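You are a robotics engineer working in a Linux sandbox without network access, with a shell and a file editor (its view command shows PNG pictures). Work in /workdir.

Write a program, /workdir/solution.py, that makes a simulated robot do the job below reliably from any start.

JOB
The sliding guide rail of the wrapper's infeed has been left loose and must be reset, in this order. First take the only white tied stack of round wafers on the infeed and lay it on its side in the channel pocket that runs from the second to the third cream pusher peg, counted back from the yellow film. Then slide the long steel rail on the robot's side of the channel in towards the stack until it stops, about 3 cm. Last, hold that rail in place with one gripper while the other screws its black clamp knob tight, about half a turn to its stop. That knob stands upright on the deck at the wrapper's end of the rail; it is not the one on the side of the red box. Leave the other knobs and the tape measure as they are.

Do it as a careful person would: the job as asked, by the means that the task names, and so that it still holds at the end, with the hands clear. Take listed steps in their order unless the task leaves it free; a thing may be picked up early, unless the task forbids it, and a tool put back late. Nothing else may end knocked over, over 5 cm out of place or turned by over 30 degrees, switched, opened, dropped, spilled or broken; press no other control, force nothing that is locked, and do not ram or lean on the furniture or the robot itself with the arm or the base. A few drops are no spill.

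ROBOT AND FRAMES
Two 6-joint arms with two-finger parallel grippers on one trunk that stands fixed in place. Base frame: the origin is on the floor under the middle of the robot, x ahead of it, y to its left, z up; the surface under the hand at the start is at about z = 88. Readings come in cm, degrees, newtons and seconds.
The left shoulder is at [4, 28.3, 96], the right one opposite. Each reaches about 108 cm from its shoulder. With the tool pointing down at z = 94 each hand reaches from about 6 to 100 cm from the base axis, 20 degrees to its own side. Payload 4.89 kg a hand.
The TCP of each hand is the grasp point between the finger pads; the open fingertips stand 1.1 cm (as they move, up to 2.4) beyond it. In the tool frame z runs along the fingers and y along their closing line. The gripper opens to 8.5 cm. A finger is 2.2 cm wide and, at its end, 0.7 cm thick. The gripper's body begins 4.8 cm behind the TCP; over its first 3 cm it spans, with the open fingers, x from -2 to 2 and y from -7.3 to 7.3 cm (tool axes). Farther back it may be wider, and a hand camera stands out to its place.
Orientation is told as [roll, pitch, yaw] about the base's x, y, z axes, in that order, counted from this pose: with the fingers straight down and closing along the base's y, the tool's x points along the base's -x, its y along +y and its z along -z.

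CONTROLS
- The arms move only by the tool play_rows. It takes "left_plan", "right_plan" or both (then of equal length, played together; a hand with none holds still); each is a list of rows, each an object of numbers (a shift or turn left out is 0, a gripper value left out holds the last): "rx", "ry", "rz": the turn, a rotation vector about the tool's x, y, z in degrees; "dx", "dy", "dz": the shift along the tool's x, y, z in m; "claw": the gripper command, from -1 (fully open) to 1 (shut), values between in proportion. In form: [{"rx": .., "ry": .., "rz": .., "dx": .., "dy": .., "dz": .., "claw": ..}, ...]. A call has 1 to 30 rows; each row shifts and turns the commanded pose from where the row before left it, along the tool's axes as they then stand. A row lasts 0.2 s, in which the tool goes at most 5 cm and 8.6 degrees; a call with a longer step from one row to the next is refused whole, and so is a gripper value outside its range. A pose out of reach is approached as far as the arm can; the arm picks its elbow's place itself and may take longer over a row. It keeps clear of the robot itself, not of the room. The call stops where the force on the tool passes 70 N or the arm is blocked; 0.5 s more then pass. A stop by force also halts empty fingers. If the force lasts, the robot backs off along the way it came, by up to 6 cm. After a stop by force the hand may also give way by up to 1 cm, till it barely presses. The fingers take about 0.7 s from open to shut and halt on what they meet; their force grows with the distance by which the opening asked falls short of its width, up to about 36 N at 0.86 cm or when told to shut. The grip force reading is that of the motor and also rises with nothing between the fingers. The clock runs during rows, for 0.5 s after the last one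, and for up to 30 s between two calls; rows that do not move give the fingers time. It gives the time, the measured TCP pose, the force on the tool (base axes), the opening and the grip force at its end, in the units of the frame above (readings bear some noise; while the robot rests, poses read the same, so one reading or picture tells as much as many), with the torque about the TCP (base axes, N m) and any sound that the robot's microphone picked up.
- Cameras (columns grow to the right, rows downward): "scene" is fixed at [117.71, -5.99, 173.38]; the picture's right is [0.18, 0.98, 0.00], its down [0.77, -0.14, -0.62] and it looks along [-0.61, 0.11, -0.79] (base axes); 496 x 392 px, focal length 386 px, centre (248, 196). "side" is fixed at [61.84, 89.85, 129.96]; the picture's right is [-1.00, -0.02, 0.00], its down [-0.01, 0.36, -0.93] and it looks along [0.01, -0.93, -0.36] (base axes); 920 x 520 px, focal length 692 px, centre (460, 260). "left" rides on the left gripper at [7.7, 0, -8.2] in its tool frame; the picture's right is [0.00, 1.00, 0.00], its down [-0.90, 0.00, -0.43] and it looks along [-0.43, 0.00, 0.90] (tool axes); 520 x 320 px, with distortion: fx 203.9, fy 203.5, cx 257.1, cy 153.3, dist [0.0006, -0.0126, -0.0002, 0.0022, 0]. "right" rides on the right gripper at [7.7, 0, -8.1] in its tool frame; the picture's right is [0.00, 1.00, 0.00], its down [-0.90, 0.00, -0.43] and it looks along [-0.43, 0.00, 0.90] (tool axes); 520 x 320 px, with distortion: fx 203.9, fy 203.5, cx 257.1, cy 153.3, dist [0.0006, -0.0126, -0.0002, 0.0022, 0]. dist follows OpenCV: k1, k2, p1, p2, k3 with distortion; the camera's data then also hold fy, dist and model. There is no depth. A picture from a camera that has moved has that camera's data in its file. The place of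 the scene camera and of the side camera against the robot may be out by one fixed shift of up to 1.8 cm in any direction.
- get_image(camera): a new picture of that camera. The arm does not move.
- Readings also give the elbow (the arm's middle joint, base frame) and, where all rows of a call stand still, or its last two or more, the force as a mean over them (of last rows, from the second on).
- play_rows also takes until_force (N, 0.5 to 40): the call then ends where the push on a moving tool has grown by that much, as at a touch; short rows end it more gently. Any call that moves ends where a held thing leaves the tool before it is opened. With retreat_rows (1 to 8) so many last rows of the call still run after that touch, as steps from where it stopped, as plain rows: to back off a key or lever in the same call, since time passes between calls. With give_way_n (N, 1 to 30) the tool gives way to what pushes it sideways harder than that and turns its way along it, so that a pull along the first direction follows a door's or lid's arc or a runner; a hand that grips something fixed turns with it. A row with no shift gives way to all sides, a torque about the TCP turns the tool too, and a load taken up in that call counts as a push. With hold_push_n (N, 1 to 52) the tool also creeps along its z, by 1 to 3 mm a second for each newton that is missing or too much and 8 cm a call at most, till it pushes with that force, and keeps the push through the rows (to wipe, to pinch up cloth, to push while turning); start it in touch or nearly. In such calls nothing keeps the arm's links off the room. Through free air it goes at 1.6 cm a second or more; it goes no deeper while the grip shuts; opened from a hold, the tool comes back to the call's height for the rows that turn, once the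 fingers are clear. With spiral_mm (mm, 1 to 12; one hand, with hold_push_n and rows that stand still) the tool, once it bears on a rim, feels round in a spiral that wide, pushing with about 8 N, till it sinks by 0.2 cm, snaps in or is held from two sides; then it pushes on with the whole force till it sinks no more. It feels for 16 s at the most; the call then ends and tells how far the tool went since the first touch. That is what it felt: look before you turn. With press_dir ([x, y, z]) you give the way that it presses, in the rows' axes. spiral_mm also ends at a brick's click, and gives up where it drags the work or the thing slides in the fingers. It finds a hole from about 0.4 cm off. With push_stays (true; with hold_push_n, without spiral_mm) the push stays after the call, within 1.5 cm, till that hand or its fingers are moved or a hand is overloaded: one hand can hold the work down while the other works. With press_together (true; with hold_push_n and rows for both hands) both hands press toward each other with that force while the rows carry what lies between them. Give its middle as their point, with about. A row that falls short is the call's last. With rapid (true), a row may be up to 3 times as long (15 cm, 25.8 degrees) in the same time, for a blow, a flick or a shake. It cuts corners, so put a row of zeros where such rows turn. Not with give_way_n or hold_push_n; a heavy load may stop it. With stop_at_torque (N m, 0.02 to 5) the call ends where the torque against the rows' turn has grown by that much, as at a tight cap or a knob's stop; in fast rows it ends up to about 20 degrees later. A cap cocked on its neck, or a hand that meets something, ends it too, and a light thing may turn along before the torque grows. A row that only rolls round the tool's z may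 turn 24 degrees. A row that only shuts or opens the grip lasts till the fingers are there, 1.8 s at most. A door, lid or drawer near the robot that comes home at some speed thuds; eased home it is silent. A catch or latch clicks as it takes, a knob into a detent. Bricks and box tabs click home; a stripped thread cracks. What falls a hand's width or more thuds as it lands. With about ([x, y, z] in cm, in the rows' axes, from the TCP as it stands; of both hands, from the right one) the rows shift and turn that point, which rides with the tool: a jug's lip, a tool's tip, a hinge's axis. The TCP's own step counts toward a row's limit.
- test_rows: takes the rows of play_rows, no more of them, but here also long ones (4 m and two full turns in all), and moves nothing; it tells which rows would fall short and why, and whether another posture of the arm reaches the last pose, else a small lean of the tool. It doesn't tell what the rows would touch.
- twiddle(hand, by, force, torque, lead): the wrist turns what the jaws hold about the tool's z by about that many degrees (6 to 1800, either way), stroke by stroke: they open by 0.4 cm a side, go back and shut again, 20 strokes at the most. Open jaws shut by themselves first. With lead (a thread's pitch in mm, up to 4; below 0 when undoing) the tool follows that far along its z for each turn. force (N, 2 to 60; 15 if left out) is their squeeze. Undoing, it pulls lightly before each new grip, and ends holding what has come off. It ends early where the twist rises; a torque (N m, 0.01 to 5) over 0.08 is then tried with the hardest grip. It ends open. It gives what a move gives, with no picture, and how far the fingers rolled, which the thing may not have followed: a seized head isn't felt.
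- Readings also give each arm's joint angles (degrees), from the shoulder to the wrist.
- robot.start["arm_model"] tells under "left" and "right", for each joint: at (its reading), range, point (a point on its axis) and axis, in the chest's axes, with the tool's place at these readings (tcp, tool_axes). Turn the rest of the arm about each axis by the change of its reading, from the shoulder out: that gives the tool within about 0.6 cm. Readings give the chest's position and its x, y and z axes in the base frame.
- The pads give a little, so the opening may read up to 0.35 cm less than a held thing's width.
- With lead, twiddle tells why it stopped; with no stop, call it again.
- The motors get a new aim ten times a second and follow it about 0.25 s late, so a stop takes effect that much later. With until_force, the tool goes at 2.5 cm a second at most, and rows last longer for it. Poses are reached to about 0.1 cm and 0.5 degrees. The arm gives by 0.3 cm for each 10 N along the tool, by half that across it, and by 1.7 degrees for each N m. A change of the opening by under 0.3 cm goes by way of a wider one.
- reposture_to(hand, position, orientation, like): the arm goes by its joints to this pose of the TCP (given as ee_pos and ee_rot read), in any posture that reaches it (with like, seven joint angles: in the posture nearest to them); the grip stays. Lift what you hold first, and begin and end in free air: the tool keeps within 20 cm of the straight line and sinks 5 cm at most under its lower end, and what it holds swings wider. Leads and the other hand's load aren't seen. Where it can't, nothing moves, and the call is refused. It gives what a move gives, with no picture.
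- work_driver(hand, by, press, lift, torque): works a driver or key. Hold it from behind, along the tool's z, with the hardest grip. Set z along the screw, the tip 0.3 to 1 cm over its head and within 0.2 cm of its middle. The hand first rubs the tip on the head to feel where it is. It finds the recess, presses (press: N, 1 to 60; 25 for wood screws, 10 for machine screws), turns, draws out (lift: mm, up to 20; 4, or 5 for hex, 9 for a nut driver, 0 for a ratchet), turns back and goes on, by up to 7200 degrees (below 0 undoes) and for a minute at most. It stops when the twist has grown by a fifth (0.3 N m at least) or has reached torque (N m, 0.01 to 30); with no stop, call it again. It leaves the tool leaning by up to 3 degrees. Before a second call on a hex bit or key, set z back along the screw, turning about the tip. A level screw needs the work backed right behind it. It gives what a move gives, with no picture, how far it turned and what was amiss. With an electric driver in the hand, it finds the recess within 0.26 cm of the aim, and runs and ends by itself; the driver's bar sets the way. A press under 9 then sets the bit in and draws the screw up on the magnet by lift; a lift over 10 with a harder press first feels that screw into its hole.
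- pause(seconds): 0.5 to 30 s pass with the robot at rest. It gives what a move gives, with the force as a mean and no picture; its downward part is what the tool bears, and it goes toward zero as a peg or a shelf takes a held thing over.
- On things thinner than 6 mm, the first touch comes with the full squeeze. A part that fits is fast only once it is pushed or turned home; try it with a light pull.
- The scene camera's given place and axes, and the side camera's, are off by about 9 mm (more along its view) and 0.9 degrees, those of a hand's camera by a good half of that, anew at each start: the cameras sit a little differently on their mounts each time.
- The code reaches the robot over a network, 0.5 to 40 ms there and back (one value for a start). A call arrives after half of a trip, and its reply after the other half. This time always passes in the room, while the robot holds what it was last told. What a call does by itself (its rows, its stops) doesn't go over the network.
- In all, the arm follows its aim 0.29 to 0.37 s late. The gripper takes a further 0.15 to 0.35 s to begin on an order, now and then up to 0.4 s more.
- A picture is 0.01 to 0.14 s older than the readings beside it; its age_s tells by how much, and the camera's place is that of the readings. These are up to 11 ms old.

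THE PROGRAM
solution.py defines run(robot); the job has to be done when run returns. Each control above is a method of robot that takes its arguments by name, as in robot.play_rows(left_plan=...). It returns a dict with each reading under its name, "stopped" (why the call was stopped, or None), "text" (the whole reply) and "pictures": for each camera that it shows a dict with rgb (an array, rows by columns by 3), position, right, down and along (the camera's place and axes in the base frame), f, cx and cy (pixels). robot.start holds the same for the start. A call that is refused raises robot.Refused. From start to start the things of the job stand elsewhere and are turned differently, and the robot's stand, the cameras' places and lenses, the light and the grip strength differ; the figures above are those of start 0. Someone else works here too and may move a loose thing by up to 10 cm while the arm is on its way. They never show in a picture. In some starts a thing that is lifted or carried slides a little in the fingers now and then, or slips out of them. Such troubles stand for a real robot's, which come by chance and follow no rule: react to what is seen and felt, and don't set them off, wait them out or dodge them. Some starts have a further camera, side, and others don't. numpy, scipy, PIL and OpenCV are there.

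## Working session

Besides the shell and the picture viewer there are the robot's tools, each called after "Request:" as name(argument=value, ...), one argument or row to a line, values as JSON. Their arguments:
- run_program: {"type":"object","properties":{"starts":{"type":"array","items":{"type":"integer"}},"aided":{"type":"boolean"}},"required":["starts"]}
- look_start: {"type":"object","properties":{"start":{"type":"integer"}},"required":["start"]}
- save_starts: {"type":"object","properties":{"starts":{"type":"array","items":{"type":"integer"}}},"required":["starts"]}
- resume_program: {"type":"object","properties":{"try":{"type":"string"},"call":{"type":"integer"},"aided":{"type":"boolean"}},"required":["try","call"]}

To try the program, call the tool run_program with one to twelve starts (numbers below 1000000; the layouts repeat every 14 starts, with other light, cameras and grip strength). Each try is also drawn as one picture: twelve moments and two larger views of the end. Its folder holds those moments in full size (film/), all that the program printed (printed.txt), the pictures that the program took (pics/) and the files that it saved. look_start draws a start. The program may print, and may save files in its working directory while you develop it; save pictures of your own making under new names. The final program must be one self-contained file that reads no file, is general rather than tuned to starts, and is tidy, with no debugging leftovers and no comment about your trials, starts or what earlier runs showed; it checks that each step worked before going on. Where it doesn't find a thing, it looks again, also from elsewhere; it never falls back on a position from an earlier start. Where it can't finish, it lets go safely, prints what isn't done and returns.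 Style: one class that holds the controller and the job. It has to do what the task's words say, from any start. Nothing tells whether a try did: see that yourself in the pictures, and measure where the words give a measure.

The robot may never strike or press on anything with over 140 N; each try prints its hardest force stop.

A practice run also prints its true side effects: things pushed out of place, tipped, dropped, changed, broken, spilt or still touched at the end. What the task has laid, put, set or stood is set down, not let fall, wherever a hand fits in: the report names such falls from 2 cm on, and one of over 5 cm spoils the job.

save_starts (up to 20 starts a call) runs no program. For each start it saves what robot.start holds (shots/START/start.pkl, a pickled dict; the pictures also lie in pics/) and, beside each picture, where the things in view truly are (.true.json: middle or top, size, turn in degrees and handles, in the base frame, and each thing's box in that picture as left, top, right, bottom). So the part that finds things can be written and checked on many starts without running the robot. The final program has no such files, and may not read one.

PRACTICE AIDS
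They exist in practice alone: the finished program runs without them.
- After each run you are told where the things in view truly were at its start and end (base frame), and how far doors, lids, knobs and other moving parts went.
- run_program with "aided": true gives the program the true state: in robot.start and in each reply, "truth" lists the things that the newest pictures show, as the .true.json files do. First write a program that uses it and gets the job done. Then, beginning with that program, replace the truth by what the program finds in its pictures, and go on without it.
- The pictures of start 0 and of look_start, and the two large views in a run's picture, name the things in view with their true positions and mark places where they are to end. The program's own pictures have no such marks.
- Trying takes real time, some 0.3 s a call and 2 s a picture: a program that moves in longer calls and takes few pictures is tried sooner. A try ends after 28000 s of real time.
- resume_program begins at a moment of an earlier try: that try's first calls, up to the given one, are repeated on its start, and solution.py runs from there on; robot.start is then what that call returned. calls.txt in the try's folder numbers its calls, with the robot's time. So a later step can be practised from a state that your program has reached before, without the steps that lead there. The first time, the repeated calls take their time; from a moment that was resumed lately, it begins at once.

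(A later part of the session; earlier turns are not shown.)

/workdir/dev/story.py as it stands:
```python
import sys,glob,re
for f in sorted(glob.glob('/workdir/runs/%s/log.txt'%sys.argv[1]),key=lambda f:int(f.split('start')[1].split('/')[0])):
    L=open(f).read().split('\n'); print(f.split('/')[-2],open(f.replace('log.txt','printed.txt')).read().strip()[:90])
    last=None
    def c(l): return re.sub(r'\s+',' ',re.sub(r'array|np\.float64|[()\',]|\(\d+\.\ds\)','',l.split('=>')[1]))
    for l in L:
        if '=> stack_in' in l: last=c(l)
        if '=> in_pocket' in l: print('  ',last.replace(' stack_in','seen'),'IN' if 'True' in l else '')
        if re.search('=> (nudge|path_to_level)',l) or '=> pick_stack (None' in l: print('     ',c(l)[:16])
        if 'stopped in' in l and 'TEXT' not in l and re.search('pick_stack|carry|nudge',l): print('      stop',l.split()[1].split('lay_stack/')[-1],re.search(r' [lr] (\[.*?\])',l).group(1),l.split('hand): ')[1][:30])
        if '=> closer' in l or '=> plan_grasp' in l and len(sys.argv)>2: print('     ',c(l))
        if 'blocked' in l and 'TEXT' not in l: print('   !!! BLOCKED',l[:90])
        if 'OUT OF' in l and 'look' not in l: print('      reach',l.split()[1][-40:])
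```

```bash
cd /workdir; python dev/story.py '016_start99' x | cut -c1-120;  python dev/story.py '016_start10[013]' | grep -v closer | cut -c1-110; grep -E "carry_stack/move |set_down/(feel/move|release/grip) |slide_rail/(feel|shift)/move |=> find_rail" runs/016_start99/log.txt | cut -c1-170; for f in runs/01[4-6]*/log.txt; do grep -h -E "slide_rail/feel/move " $f | awk '{printf "%s ",$6 $11}'; done | tr -d '[F' 
```

```text
016_start99 Done.
   seen [-1.52 36.78 3.7 45.5 0. ] 0.95 TRUE [-1.54 36.8 3.8 ] -134.0 0 3.0s 
       plan_grasp [ 0. 0. -0.3] [ 0. 0. 45.5] 8.5 2.0s
       closer [ 0.08 -0.02 0. -2.25 0. ] 0.88
       plan_grasp [ 0. 0. -0.3] [ 0. 0. 46.25] 8.5 2.3s
      stop carry_stack/move [81.97, 21.52, 96.65] the held thing left the tool; 
   seen [ 0. 29.32 3.7 -90.75 0. ] 1.06 TRUE [ 0.05 29.4 3.6 ] -90.0 1 2.4s 
       plan_grasp [ 0. 0. -1.] [ 21. 0. -90.75] 8.5 1.8s
       closer [0.12 0.32 0. 1.5 0. ] 1.14
       plan_grasp [ 0. 0. -1.1] [ 21. 0. -90.75] 8.5 1.7s
   seen [ -0.8 -5.32 3.7 -82. 0. ] 1.06 TRUE [-0.91 -5.3 3.7 ] -81.0 15 2.4s IN
      reach slide_rail/feel/move
   seen [ -0.07 -5.33 3.7 -86. 0. ] 1.0 TRUE [-0.11 -5.3 3.7 ] -82.0 3 2.9s IN
016_start100 Done.
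   seen [-0.42 35.87 3.7 -4.75 0. ] 1.04 TRUE [-0.22 35.9 3.7 ] -4.0 0 3.0s 
      stop carry_stack/move [82.08, -1.51, 96.55] the held thing left the tool; 
   seen [ -1.55 5.65 3.7 -79.5 0. ] 1.01 TRUE [-1.58 5.71 3.7 ] -80.0 15 2.8s 
      reach lay_stack/shift/move
   seen [ -0.2 -11.25 3.7 -91. 0. ] 1.12 TRUE [ -0.27 -11.2 3.6 ] -91.0 9 2.4s IN
   seen [ 0.08 -11.28 3.7 -91.25 0. ] 1.15 TRUE [ -0.27 -11.2 3.6 ] -91.0 9 2.8s IN
016_start101 Done.
   seen [ -1.15 37.77 3.7 -88. 0. ] 0.84 TRUE [-1.37 37.8 3.7 ] 93.0 0 3.0s 
      stop carry_stack/move [82.09, 25.04, 96.79] the held thing left the tool; 
   seen [ -0.07 33.25 3.7 -90.25 0. ] 0.92 TRUE [ 0.02 33.2 3.6 ] 90.0 24 2.8s 
   seen [ -0.02 -9.07 3.7 -89.5 0. ] 1.12 TRUE [-0.15 -9. 3.6 ] 90.0 26 2.7s IN
   seen [ 0. -9.13 3.7 -89.75 0. ] 1.21 TRUE [-0.15 -9. 3.6 ] 90.0 26 3.0s IN
016_start103 Done.
   seen [-0.67 19.28 3.7 0.5 0. ] 0.96 TRUE [-0.59 19.4 3.7 ] 0.0 0 3.1s 
      stop carry_stack/move [79.51, 19.71, 97.4] the held thing left the tool; 
   seen [-0.2 17.68 3.7 0. 0. ] 0.99 TRUE [-0.19 17.7 3.7 ] 0.0 15 3.0s 
   seen [ 0.15 -18.77 3.7 -90. 0. ] 1.14 TRUE [ 0.01 -18.8 3.6 ] -89.0 25 2.6s IN
   seen [ 0.1 -18.78 3.7 -89.5 0. ] 1.11 TRUE [ 0.01 -18.8 3.6 ] -89.0 25 2.8s IN
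   => find_rail_edge -7.049999999999869 (0.0s)
  61.4 lay_stack/carry_stack/move {} l [83.33, 36.77, 96.62] [-0.1, 0.0, 46.1] F[0.6, -1.3, -0.8] T[-0.04, 0.0, 0.05] w7.34 g29.5  
  63.5 lay_stack/carry_stack/move {} l [81.93, 36.81, 96.65] [-21.0, 0.0, 89.7] F[-0.4, 0.0, -0.9] T[0.03, 0.02, 0.03] w7.34 g29.3  
  65.9 lay_stack/carry_stack/move {} l [81.97, 21.52, 96.65] [-20.8, -0.1, 89.7] F[0.4, 0.1, -0.4] T[0.01, -0.05, -0.01] w0.01 g24.3 stopped in row 10 (left hand): the he
  70.2 lay_stack/set_down/release/grip {} l [81.99, 21.66, 100.63] [-20.8, -0.1, 89.7] F[0.8, 0.2, 0.5] T[-0.03, -0.01, 0.01] w8.50 g0.1  
 110.1 lay_stack/carry_stack/move {} l [84.61, 29.5, 97.36] [20.9, 0.1, -90.8] F[0.7, 0.0, -1.6] T[0.01, -0.02, 0.03] w7.40 g29.2  
 111.4 lay_stack/carry_stack/move {} l [81.77, 29.46, 97.47] [21.0, 0.1, -89.9] F[0.4, 0.7, -0.9] T[0.01, 0.01, 0.01] w7.40 g29.1  
 116.1 lay_stack/carry_stack/move {} l [82.06, -8.92, 97.28] [21.0, -0.2, -89.7] F[1.0, 0.2, 0.3] T[-0.01, -0.04, -0.01] w7.52 g30.0  
 117.3 lay_stack/carry_stack/move {} l [84.19, -9.0, 97.26] [21.0, -0.2, -89.7] F[-0.2, -0.2, -0.1] T[-0.02, 0.01, 0.03] w7.52 g29.7  
 120.0 lay_stack/set_down/feel/move {'until_force': 5.0} l [84.1, -8.98, 93.44] [21.1, -0.1, -89.8] F[-0.8, -0.8, 1.5] T[0.01, -0.06, -0.01] w7.48 g28.3 stopped in row 10
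 122.7 lay_stack/set_down/release/grip {} l [84.09, -8.98, 93.43] [21.1, -0.1, -89.8] F[-0.1, 1.3, 0.2] T[0.01, 0.01, -0.03] w8.30 g0.1  
 160.3 slide_rail/feel/move {'until_force': 28} l [77.24, 7.74, 92.21] [0.5, -0.3, 90.0] F[-12.2, 1.3, 0.7] T[-0.14, -0.38, 0.0] w6.47 g29.9  OUT OF REACH
 162.1 slide_rail/shift/move {} l [77.34, 7.76, 92.2] [0.5, -0.1, 90.0] F[-10.2, 2.2, 3.7] T[-0.03, 0.25, 0.06] w6.47 g29.4  
   => find_rail_edge -4.399999999999832 (0.0s)
77.75,90.0] 72.76,89.9] 72.77,90.0] 77.78,90.0] 77.76,90.0] 72.77,90.0] 72.78,90.0] 77.78,90.0] 77.76,90.1] 77.77,90.0] 72.77,90.0] 72.76,90.0] 72.77,90.0] 67.78,90.0] 72.76,90.0] 72.74,89.9] 72.76,90.0] 67.78,90.0] 72.77,90.0] 77.24,90.0] 
```

```bash
cd /workdir && sed -n 1,430p main.py
```

```text
"""Resets the sliding guide rail on the infeed of a flow wrapper.

Lengths are in cm, angles in degrees and forces in N. Places are told in the deck frame: its origin lies
on the chain slot at deck height, x points across the channel away from the robot, y away from the film
and z up. A pose is a place with the tool's axes; a stack is x, y, z, yaw and pitch of its middle.
"""
from types import SimpleNamespace

import cv2
import numpy as np
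from scipy.ndimage import map_coordinates
from scipy.optimize import least_squares
from scipy.spatial.transform import Rotation

JOB = ('laying the stack in its pocket', 'sliding the rail in', 'tightening the knob', 'the last check')
HANDS = ('left', 'right')
ACROSS, ALONG, UP = np.eye(3)

# The machine's parts and the stack.
DECK_Z = 88.0
SLOT_HALF, FAR_WALL = 0.7, 4.1
RAIL_WIDTH, RAIL_HEIGHT, RAIL_BEVEL, RAIL_TRAVEL = 6.5, 4.5, 0.25, 3.0
PEG_HALF, PEG_HEIGHT = (0.5, 0.3), 3.8
KNOB_RADIUS, KNOB_HEIGHT, KNOB_LOBES, LOBE_DEPTH = 1.77, 3.6, 7, 0.15
STACK_RADIUS, STACK_HALF = 3.7, 4.5

# The gripper: how far its tips stand beyond the TCP by opening, and a finger's thickness by height.
FULL_OPENING = 8.5
TIP_REACH = ((0.0, 3.3, 6.5, 7.3, 8.5), (2.4, 2.33, 1.78, 1.54, 1.1))
FINGER_PROFILE = ((0.0, 0.6, 0.75, 3.8, 4.15, 4.5), (0.7, 0.7, 1.3, 1.3, 2.0, 3.1))
# Edges of an open finger's pad that its camera sees (first point, last point, samples), from the pad's face.
PAD_OUTLINE = (((1.065, 0.50, 0.82), (1.065, 0.10, 0.82), 4),
               ((0.80, -0.134, 0.82), (-0.70, -0.134, 0.82), 8),
               ((-1.017, -0.043, 0.32), (-1.017, -0.043, -2.48), 14),
               ((1.065, 0.647, 0.22), (1.065, 0.647, 0.67), 4))
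# Convex parts of one half of the open gripper, as tool y and z.
GRIPPER_PARTS = (((4.1, 0.9), (5.2, 0.9), (5.7, 0.2), (5.9, -3.2), (4.1, -3.2)),
                 ((4.4, -2.9), (7.8, -3.3), (7.8, -6.0), (2.2, -6.0)),
                 ((0.0, -4.7), (2.6, -4.7), (3.5, -6.0), (0.0, -6.0)))

# How the job is done.
LOOK_X, LOOK_Z, CLOSE_Z = -7.0, 19.0, 15.0
LANE_X, CARRY_Z = -2.8, 8.4
LAY_X, LAY_LEAN = -0.5, 21.0
MOST_PITCH, UPRIGHT = 20.0, -90.0
STACK_SEEN = 0.6
TOUCH_FORCE = 5.0
KNOB_OPENING = 6.0
STIFF_TORQUE, MOST_TORQUE = 0.4, 1.5


def steps(low, high, step):
    return np.arange(low, high + step / 2, step)


def grid(*ranges):
    return np.stack(np.meshgrid(*ranges, indexing='ij'), -1)


def unit(vectors):
    return vectors / (np.linalg.norm(vectors, axis=-1, keepdims=True) + 1e-9)


def seen_mean(values, axis, least=0.0):
    """Mean of the finite values; NaN where no more than the share `least` of them is finite."""
    seen = np.isfinite(values)
    total = np.where(seen, values, 0).sum(axis)
    return np.where(seen.mean(axis) > least, total / np.maximum(seen.sum(axis), 1), np.nan)


def tool_axes(roll=0.0, pitch=0.0, yaw=0.0):
    return Rotation.from_euler('xyz', [roll, pitch, yaw], degrees=True).as_matrix() @ np.diag([-1.0, 1.0, -1.0])


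def half_turn(angle):
    """The angle folded into -90 to 90."""
    return (angle + 90) % 180 - 90


class RailReset:
    """The controller and the job."""

    def __init__(self, robot):
        self.robot = robot
        self.state = robot.start
        self.origin, self.axes = DECK_Z * UP, np.eye(3)
        self.aims = {hand: self.measured(hand) for hand in HANDS}
        self.mounts = {hand: np.zeros(6) for hand in HANDS}
        self.hidden = {}
        self.views = []
        self.film = self.pegs = self.pocket = self.rail_edge = self.carrier = None

    # ---------------------------------------------------------------- motion

    def to_base(self, points):
        return self.origin + np.asarray(points, float) @ self.axes.T

    def to_deck(self, points):
        return (np.asarray(points, float) - self.origin) @ self.axes

    def measured(self, hand):
        """The hand's pose in the base frame."""
        return np.array(self.state[hand + '_ee_pos'], float), tool_axes(*self.state[hand + '_ee_rot'])

    def pose(self, hand):
        """The hand's commanded pose in the deck frame."""
        place, tool = self.aims[hand]
        return self.to_deck(place), self.axes.T @ tool

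    def opening(self, hand):
        return self.state[hand + '_grip_width']

    def rows(self, hand, goal, count):
        """Rows that take the hand straight to the goal."""
        place, tool = self.pose(hand)
        shift = (goal[0] - place) / count / 100
        turn = Rotation.from_matrix(tool.T @ goal[1]).as_rotvec() / count
        shifts = [shift @ tool @ Rotation.from_rotvec(index * turn).as_matrix() for index in range(count)]
        keys = ('dx', 'dy', 'dz', 'rx', 'ry', 'rz')
        return [dict(zip(keys, np.r_[local, np.degrees(turn)].tolist())) for local in shifts]

    def move(self, goals, stride=4.0, **options):
        """Moves each hand straight to its goal pose; tells whether nothing ended the move early."""
        count = 1
        for hand, goal in goals.items():
            place, tool = self.pose(hand)
            angle = np.degrees(Rotation.from_matrix(tool.T @ goal[1]).magnitude())
            count = max(count, int(np.ceil(max(np.linalg.norm(goal[0] - place) / stride, angle / 8))))
        plans = {hand + '_plan': self.rows(hand, goal, count) for hand, goal in goals.items()}
        for first in range(0, count, 30):
            self.state = self.robot.play_rows(**{name: rows[first:first + 30] for name, rows in plans.items()},
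                                              **options)
            if self.state['stopped'] or 'out of reach' in self.state['text']:
                self.settle(*goals)
                return False
        self.aims.update({hand: (self.to_base(place), self.axes @ tool) for hand, (place, tool) in goals.items()})
        return True

    def shift(self, hand, offset, stride=4.0, **options):
        place, tool = self.pose(hand)
        return self.move({hand: (place + offset, tool)}, stride, **options)

    def feel(self, hand, goal, force=TOUCH_FORCE):
        """Moves gently towards the goal till something is touched; returns how far it fell short."""
        self.move({hand: goal}, 0.5, until_force=force)
        return np.linalg.norm(goal[0] - self.pose(hand)[0])

    def approach(self, hand, goal):
        """Feels along the tool to the goal, correcting its line on the way; tells whether it got there."""
        place, tool = goal
        if self.feel(hand, (place - 3 * tool[:, 2], tool)) > 0.2:
            return False
        self.settle(hand)
        return self.feel(hand, goal) < 0.5

    def settle(self, *hands):
        """Lets the arms come to rest and takes the hands' measured poses as the commanded ones."""
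        self.state = self.robot.pause(seconds=0.5)
        self.aims.update({hand: self.measured(hand) for hand in hands})

    def reachable(self, hand, goal):
        reply = self.robot.test_rows(**{hand + '_plan': self.rows(hand, goal, 4)})
        return 'every row is in reach' in reply['text']

    def grip(self, hand, opening):
        self.state = self.robot.play_rows(**{hand + '_plan': [{'claw': 1 - 2 * opening / FULL_OPENING}]})

    def holds(self, hand, width):
        return abs(self.opening(hand) - width) < 0.45

    def holds_stack(self, hand):
        """The wafers are fanned, so a grip askew is wider than they are."""
        return -0.45 < self.opening(hand) - 2 * STACK_RADIUS < 0.8

    def draw_back(self, hand):
        """Draws the loosened fingers up in their own plane and opens them fully."""
        across = self.pose(hand)[1][:, 1]
        self.shift(hand, 8 * unit(UP - across[2] * across), 1.5)
        self.grip(hand, FULL_OPENING)
        self.settle(hand)

    def release(self, hand, opening=FULL_OPENING):
        self.grip(hand, opening)
        self.draw_back(hand)

    @staticmethod
    def overhead(y, x=LOOK_X):
        return np.array([x, y, LOOK_Z]), tool_axes()

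    def parked(self, hand):
        """A pose that is clear of the machine and of the other arm's work."""
        return self.overhead(self.film + (90 if hand == 'left' else 25), -28)

    # ---------------------------------------------------------------- cameras

    def add_view(self, hand, picture):
        rgb = picture['rgb'].astype(np.float32)
        self.views.append(SimpleNamespace(hand=hand, picture=picture, rgb=rgb, grey=rgb.mean(axis=2)))
        return self.views[-1]

    def look(self, goals):
        """Takes the open hands to the goals and returns a view from each."""
        self.move(goals)
        self.settle(*goals)
        views = [self.add_view(hand, self.robot.get_image(camera=hand)['pictures'][hand]) for hand in goals]
        return [self.add_layers(view) for view in views] if self.hidden else views

    @staticmethod
    def camera_pose(picture, mount):
        axes = np.array([picture['right'], picture['down'], picture['along']], float)
        place = np.array(picture['position'], float) + mount[:3] @ axes
        return place, Rotation.from_rotvec(mount[3:], degrees=True).as_matrix() @ axes

    @staticmethod
    def lens(picture, points):
        """Pixels of points that are given in the camera's axes."""
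        depth = np.maximum(points[..., 2], 1e-3)
        x, y = points[..., 0] / depth, points[..., 1] / depth
        k1, k2, p1, p2, k3 = picture.get('dist', np.zeros(5))
        r2 = np.minimum(x * x + y * y, 3.0)
        gain = 1 + r2 * (k1 + r2 * (k2 + r2 * k3))
        u = x * gain + 2 * p1 * x * y + p2 * (r2 + 2 * x * x)
        v = y * gain + 2 * p2 * x * y + p1 * (r2 + 2 * y * y)
        return np.stack([picture['cx'] + picture['f'] * u, picture['cy'] + picture.get('fy', picture['f']) * v], -1)

    def project(self, picture, mount, points):
        place, axes = self.camera_pose(picture, mount)
        return self.lens(picture, (points - place) @ axes.T)

    def pixels(self, view, points):
        return self.project(view.picture, self.mounts[view.hand], self.to_base(points))

    def eye(self, view):
        return self.to_deck(self.camera_pose(view.picture, self.mounts[view.hand])[0])

    @staticmethod
    def sample(image, pixels):
        return map_coordinates(image, [pixels[..., 1], pixels[..., 0]], order=1, mode='constant', cval=np.nan)

    def read(self, view, layer, points):
        return self.sample(getattr(view, layer), self.pixels(view, points))

    def calibrate(self, hand):
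        """Finds how the hand's camera really sits on its mount from the outline of the finger pads."""
        start = self.robot.start
        picture, tcp, tool = start['pictures'][hand], start[hand + '_ee_pos'], tool_axes(*start[hand + '_ee_rot'])
        points, ahead = [], []
        for first, last, count in PAD_OUTLINE:
            for side in (1, -1):
                edge = (np.linspace(first, last, count) + ALONG * start[hand + '_grip_width'] / 2) * [1, side, 1]
                points.append(edge)
                ahead.append(edge + 0.01 * side * (edge[-1] - edge[0]))
        points, ahead = (tcp + np.vstack(part) @ tool.T for part in (points, ahead))

        def outline(mount):
            pixels = self.project(picture, mount, points)
            return pixels, unit(self.project(picture, mount, ahead) - pixels)[:, ::-1] * [-1, 1]

        greys = [cv2.GaussianBlur(view.grey, (0, 0), 0.7) for view in self.views if view.hand == hand]
        level = np.log(np.mean(greys, axis=0) + 20)
        place, axes = self.camera_pose(picture, np.zeros(6))
        shifts = grid(steps(-1.2, 1.2, 0.1), steps(-1.2, 1.2, 0.1), steps(-2.6, 2.6, 0.2)).reshape(-1, 1, 3)
        pixels, normals = self.lens(picture, (points - place) @ axes.T - shifts), outline(np.zeros(6))[1]
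        contrast = self.sample(level, pixels + 2 * normals) - self.sample(level, pixels - 2 * normals)
        mount = np.r_[shifts[np.nan_to_num(contrast).clip(-0.4, 0.4).mean(axis=1).argmax(), 0], 0, 0, 0]
        offsets, spread = steps(-3, 3, 0.1), np.array([0.3, 0.3, 0.7, 0.3, 0.3, 0.3])
        for _ in range(2):
            pixels, normals = outline(mount)
            probes, step = pixels[:, None] + offsets[:, None] * normals[:, None], 0.7 * normals[:, None]
            outer, inner = np.nan_to_num([[self.sample(grey, probes + k * step) for grey in greys] for k in (1, -1)])
            glare = outer.max(axis=2, keepdims=True) > 0.9 * np.max(greys)
            rise = np.where(glare, 0.02, 1) * (outer - inner)
            rise = rise.sum(axis=0)
            weight = np.maximum(rise - 0.6 * rise.max(axis=1, keepdims=True), 0) + 1e-9
            edges = pixels + normals * (weight @ offsets / weight.sum(axis=1))[:, None]
            mount = least_squares(lambda m: np.r_[((outline(m)[0] - edges) * normals).sum(axis=1) / 0.8, m / spread],
                                  mount, loss='soft_l1').x
        self.mounts[hand] = mount

        mask = np.zeros(level.shape, np.uint8)
        for part in GRIPPER_PARTS:
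            for side in (1, -1):
                corners = tcp + np.array([(x, side * y, z) for x in (-1.4, 1.4) for y, z in part]) @ tool.T
                hull = cv2.convexHull(self.project(picture, mount, corners).round().astype(np.int32))
                cv2.fillConvexPoly(mask, hull, 1)
        self.hidden[hand] = cv2.dilate(mask, np.ones((7, 7), np.uint8)) > 0

    def add_layers(self, view):
        """Adds maps of brightness, cream tint, rib direction and wafer texture; NaN behind the gripper."""
        def blur(image, sigma):
            return cv2.GaussianBlur(np.ascontiguousarray(image, np.float32), (0, 0), sigma)

        free = np.where(self.hidden[view.hand], np.nan, 1).astype(np.float32)
        level, colour = np.log(view.grey + 10), np.log(view.rgb + 10)
        view.level = level * free
        view.cream = (colour[..., 1] - 0.25 * colour[..., 0] - 0.75 * colour[..., 2]) * free
        fine = blur(level, 0.6) - blur(level, 2.5)
        slope = (cv2.Sobel(fine, -1, 1, 0, scale=0.125) + 1j * cv2.Sobel(fine, -1, 0, 1, scale=0.125)) ** 2
        view.ribs = (blur(slope.real, 1.2) + 1j * blur(slope.imag, 1.2)) / (blur(abs(slope), 1.2) + 0.012 ** 2) * free
        level = blur(level, 0.5)
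        crest = cv2.morphologyEx(level, cv2.MORPH_CLOSE, cv2.getStructuringElement(cv2.MORPH_ELLIPSE, (5, 5)))
        grooves = blur(np.minimum(crest - level, 0.15), 2)
        view.wafer = (grooves / 0.05).clip(0, 1) * ((crest - np.nanmedian(view.level) + 0.1) / 0.4).clip(0, 1) * free
        return view

    # ---------------------------------------------------------------- finding things

    @staticmethod
    def climb(score, start, spans, rounds=5):
        """Best parameters near the start and their score, by ever finer grids."""
        best, spans = np.array(start, float), np.array(spans, float)
        offsets = np.linspace(-1, 1, 5 if np.count_nonzero(spans) < 4 else 3)
        for _ in range(rounds):
            trials = best + grid(*[span * offsets if span else [0] for span in spans]).reshape(-1, len(best))
            values = np.nan_to_num(score(trials), nan=-1.0)
            best, spans = trials[values.argmax()], spans / 2
        return best, values.max()

    @staticmethod
    def peaks(trials, values, count, apart):
        """The best few trials that lie apart from each other."""
        values, found = np.nan_to_num(values, nan=-1.0), []
        for _ in range(count):
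            found.append(trials[values.argmax()])
            values = np.where(np.linalg.norm(trials[:, :2] - found[-1][:2], axis=1) < apart, -2.0, values)
        return found

    def align_with_slot(self, views, xs, angles):
        """Lays the deck frame on the dark chain slot; tells whether it was seen."""
        best = -np.inf, None, None
        for angle in angles:
            turn = Rotation.from_euler('z', angle, degrees=True).as_matrix()
            points = grid(xs, steps(-45, 55, 1.0), [0.0])[:, :, 0] @ turn.T
            level = np.hstack([self.read(view, 'level', points) for view in views])
            darker = np.minimum(level[:-24], level[24:] + 0.2) - level[6:-18]
            score = np.nan_to_num(seen_mean(darker.clip(-0.2, 0.9), 1, 0.15))
            if score.max() > best[0]:
                edge = np.nan_to_num(seen_mean(np.diff(level[score.argmax():][:8], axis=0), 1))
                weight = np.maximum(0.5 * edge.min() - edge, 0) + 1e-9
                near_edge = xs[score.argmax()] + 0.05 + 0.1 * weight @ np.arange(7) / weight.sum()
                best = score.max(), turn @ ACROSS * (near_edge + SLOT_HALF), turn
        if best[0] < 0.4:
            return False
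        self.origin, self.axes = self.to_base(best[1]), self.axes @ best[2]
        return True

    def film_mouth(self, views):
        """Where along the channel the yellow film comes down to it, or None; its mirror images lie lower."""
        points = grid([0.0], steps(-110, 20, 1.0), steps(5, 12, 0.5))[0]
        shares = []
        for view in views:
            red, green, blue = np.moveaxis(view.rgb, 2, 0)
            yellow = (red > 50) & (blue < 0.45 * red) & (green > 0.55 * red) & (green < 0.98 * red)
            shares.append(np.nan_to_num(self.sample(yellow.astype(np.float32), self.pixels(view, points))).mean(axis=1))
        covered = np.convolve(np.max(shares, axis=0), np.ones(3) / 3, 'same') > 0.25
        return points[covered, 0, 1].max() if covered.any() else None

    def peg_score(self, views, feet):
        body = feet[..., None, :] + np.linspace(0.25, 1, 6)[:, None] * UP * PEG_HEIGHT
        top = body[..., -1:, :]
        scores = []
        for view in views:
            side = 0.95 * unit(np.cross(UP, feet - self.eye(view)))[..., None, :]
            middle, one, other = (self.read(view, 'cream', body + k * side) for k in (0, 1, -1))
            tint = ((middle - np.maximum(one, other)) / 0.06).clip(-1, 1)
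            inner = self.read(view, 'level', top + grid([-0.25, 0.25], [-0.15, 0.15], [0]).reshape(-1, 3))
            outer = self.read(view, 'level', top + [[0.9, 0, 0], [0, 0.7, 0], [0, -0.7, 0], [-0.9, 0, 0]])
            shine = ((inner.mean(axis=-1, keepdims=True) - outer) / 0.4).clip(-1, 1)
            scores.append(0.6 * tint.mean(axis=-1) + 0.4 * shine.mean(axis=-1))
        return seen_mean(np.array(scores), 0)

    def find_pegs(self, views):
        """The evenly spaced pegs, counted back from the film; None unless the first three show."""
        ys = steps(self.film + 2, self.film + 130, 0.1)
        score = np.nan_to_num(self.peg_score(views, ys[:, None] * ALONG))
        trials = grid(steps(0, 1, 0.004), steps(15, 30, 0.02)).reshape(-1, 2)
        chains = ys[0] + (trials[:, :1] + np.arange(8)) * trials[:, 1:]
        pegs = chains[np.interp(chains[:, :5], ys, score).sum(axis=1).argmax()]
        return pegs if np.interp(pegs[:3], ys, score).min() > 0.2 else None

    def find_rail_edge(self, views):
        """x of the sliding rail's inner face, from the bright lines of its two bevels, or None."""
        xs = steps(-16.5, -3.4, 0.05)
        points = grid(xs, steps(self.pegs[1] - 10, self.pegs[3], 0.5), [RAIL_HEIGHT])[:, :, 0]
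        level = np.hstack([self.read(view, 'level', points) for view in views])
        brighter = [seen_mean((level[7:-7] - beside).clip(-0.1, 0.1), 1) for beside in (level[:-14], level[14:])]
        ridge = np.convolve(np.nan_to_num(np.minimum(*brighter)).clip(0), np.hanning(11) / 5, 'same')
        apart = round((RAIL_WIDTH - 2 * RAIL_BEVEL) / 0.05)
        score = np.sqrt(ridge[apart:] * ridge[:-apart])
        return xs[7 + apart + score.argmax()] + RAIL_BEVEL if score.max() > 0.006 else None

    def knob_score(self, view, trials):
        """How well an upright star knob at each x, y and turn fits the view."""
        around = np.linspace(0, 2 * np.pi, 6 * KNOB_LOBES, endpoint=False)
        radius = KNOB_RADIUS + LOBE_DEPTH * np.cos(KNOB_LOBES * around)
        normal = around + np.arctan2(LOBE_DEPTH * KNOB_LOBES * np.sin(KNOB_LOBES * around), radius)
        centre = (trials * [1, 1, 0] + KNOB_HEIGHT * UP)[:, None]

        def ray(angles):
            angles = angles + np.radians(trials[:, 2:])
            return np.stack([np.cos(angles), np.sin(angles), np.zeros_like(angles)], -1)

        rim, out = centre + radius[:, None] * ray(around), 0.14 * ray(normal)
        edge = self.read(view, 'level', rim + out) - self.read(view, 'level', rim - out)
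        face = self.read(view, 'level', centre + np.resize([0.5, 1.25, 1.25], len(around))[:, None] * ray(around))
        rough = np.minimum(abs(face - face.mean(axis=-1, keepdims=True)) / 0.3, 1)
        return np.tanh(edge / 0.25).mean(axis=-1) - rough.mean(axis=-1)

    def knob_in(self, view, xs, ys):
        trials = grid(xs, ys, np.arange(4) * 90 / KNOB_LOBES).reshape(-1, 3)
        fits = [self.climb(lambda near: self.knob_score(view, near), start, [0.3, 0.3, 12])
                for start in self.peaks(trials, self.knob_score(view, trials), 4, 1.0)]
        return max(fits, key=lambda fit: fit[1])

    def knob_from_above(self, knob):
        """x, y and the lobes' angle of the knob in a close view from above its supposed place, or None."""
        view, = self.look({'right': (np.array([knob[0] + 3, knob[1], 12]), tool_axes())})
        (x, y, _), score = self.knob_in(view, knob[0] + steps(-1, 1, 0.2), knob[1] + steps(-1, 1, 0.2))
        around = np.radians(np.arange(0, 360, 2))
        rim = [x, y, KNOB_HEIGHT] + KNOB_RADIUS * np.c_[np.cos(around), np.sin(around), 0 * around]
        lobes = -self.read(view, 'level', rim) @ np.exp(1j * KNOB_LOBES * around)
        return np.array([x, y, np.angle(lobes, deg=True) / KNOB_LOBES]) if score > 0.12 else None

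    def find_knob(self):
        """The clamp knob that stands on the deck behind the rail's end."""
        x = self.rail_edge - RAIL_WIDTH - 3.5
        for dx, dy in ((3, 14), (6, 10), (0, 18), (3, 30)):
            view, = self.look({'right': (np.array([x + dx, self.pegs[0] + dy, 15]), tool_axes())})
            knob, score = self.knob_in(view, steps(x - 2.5, x + 2, 0.2), steps(self.pegs[0] + 2, self.pegs[1] + 8, 0.2))
            knob = self.knob_from_above(knob) if score > 0 else None
```

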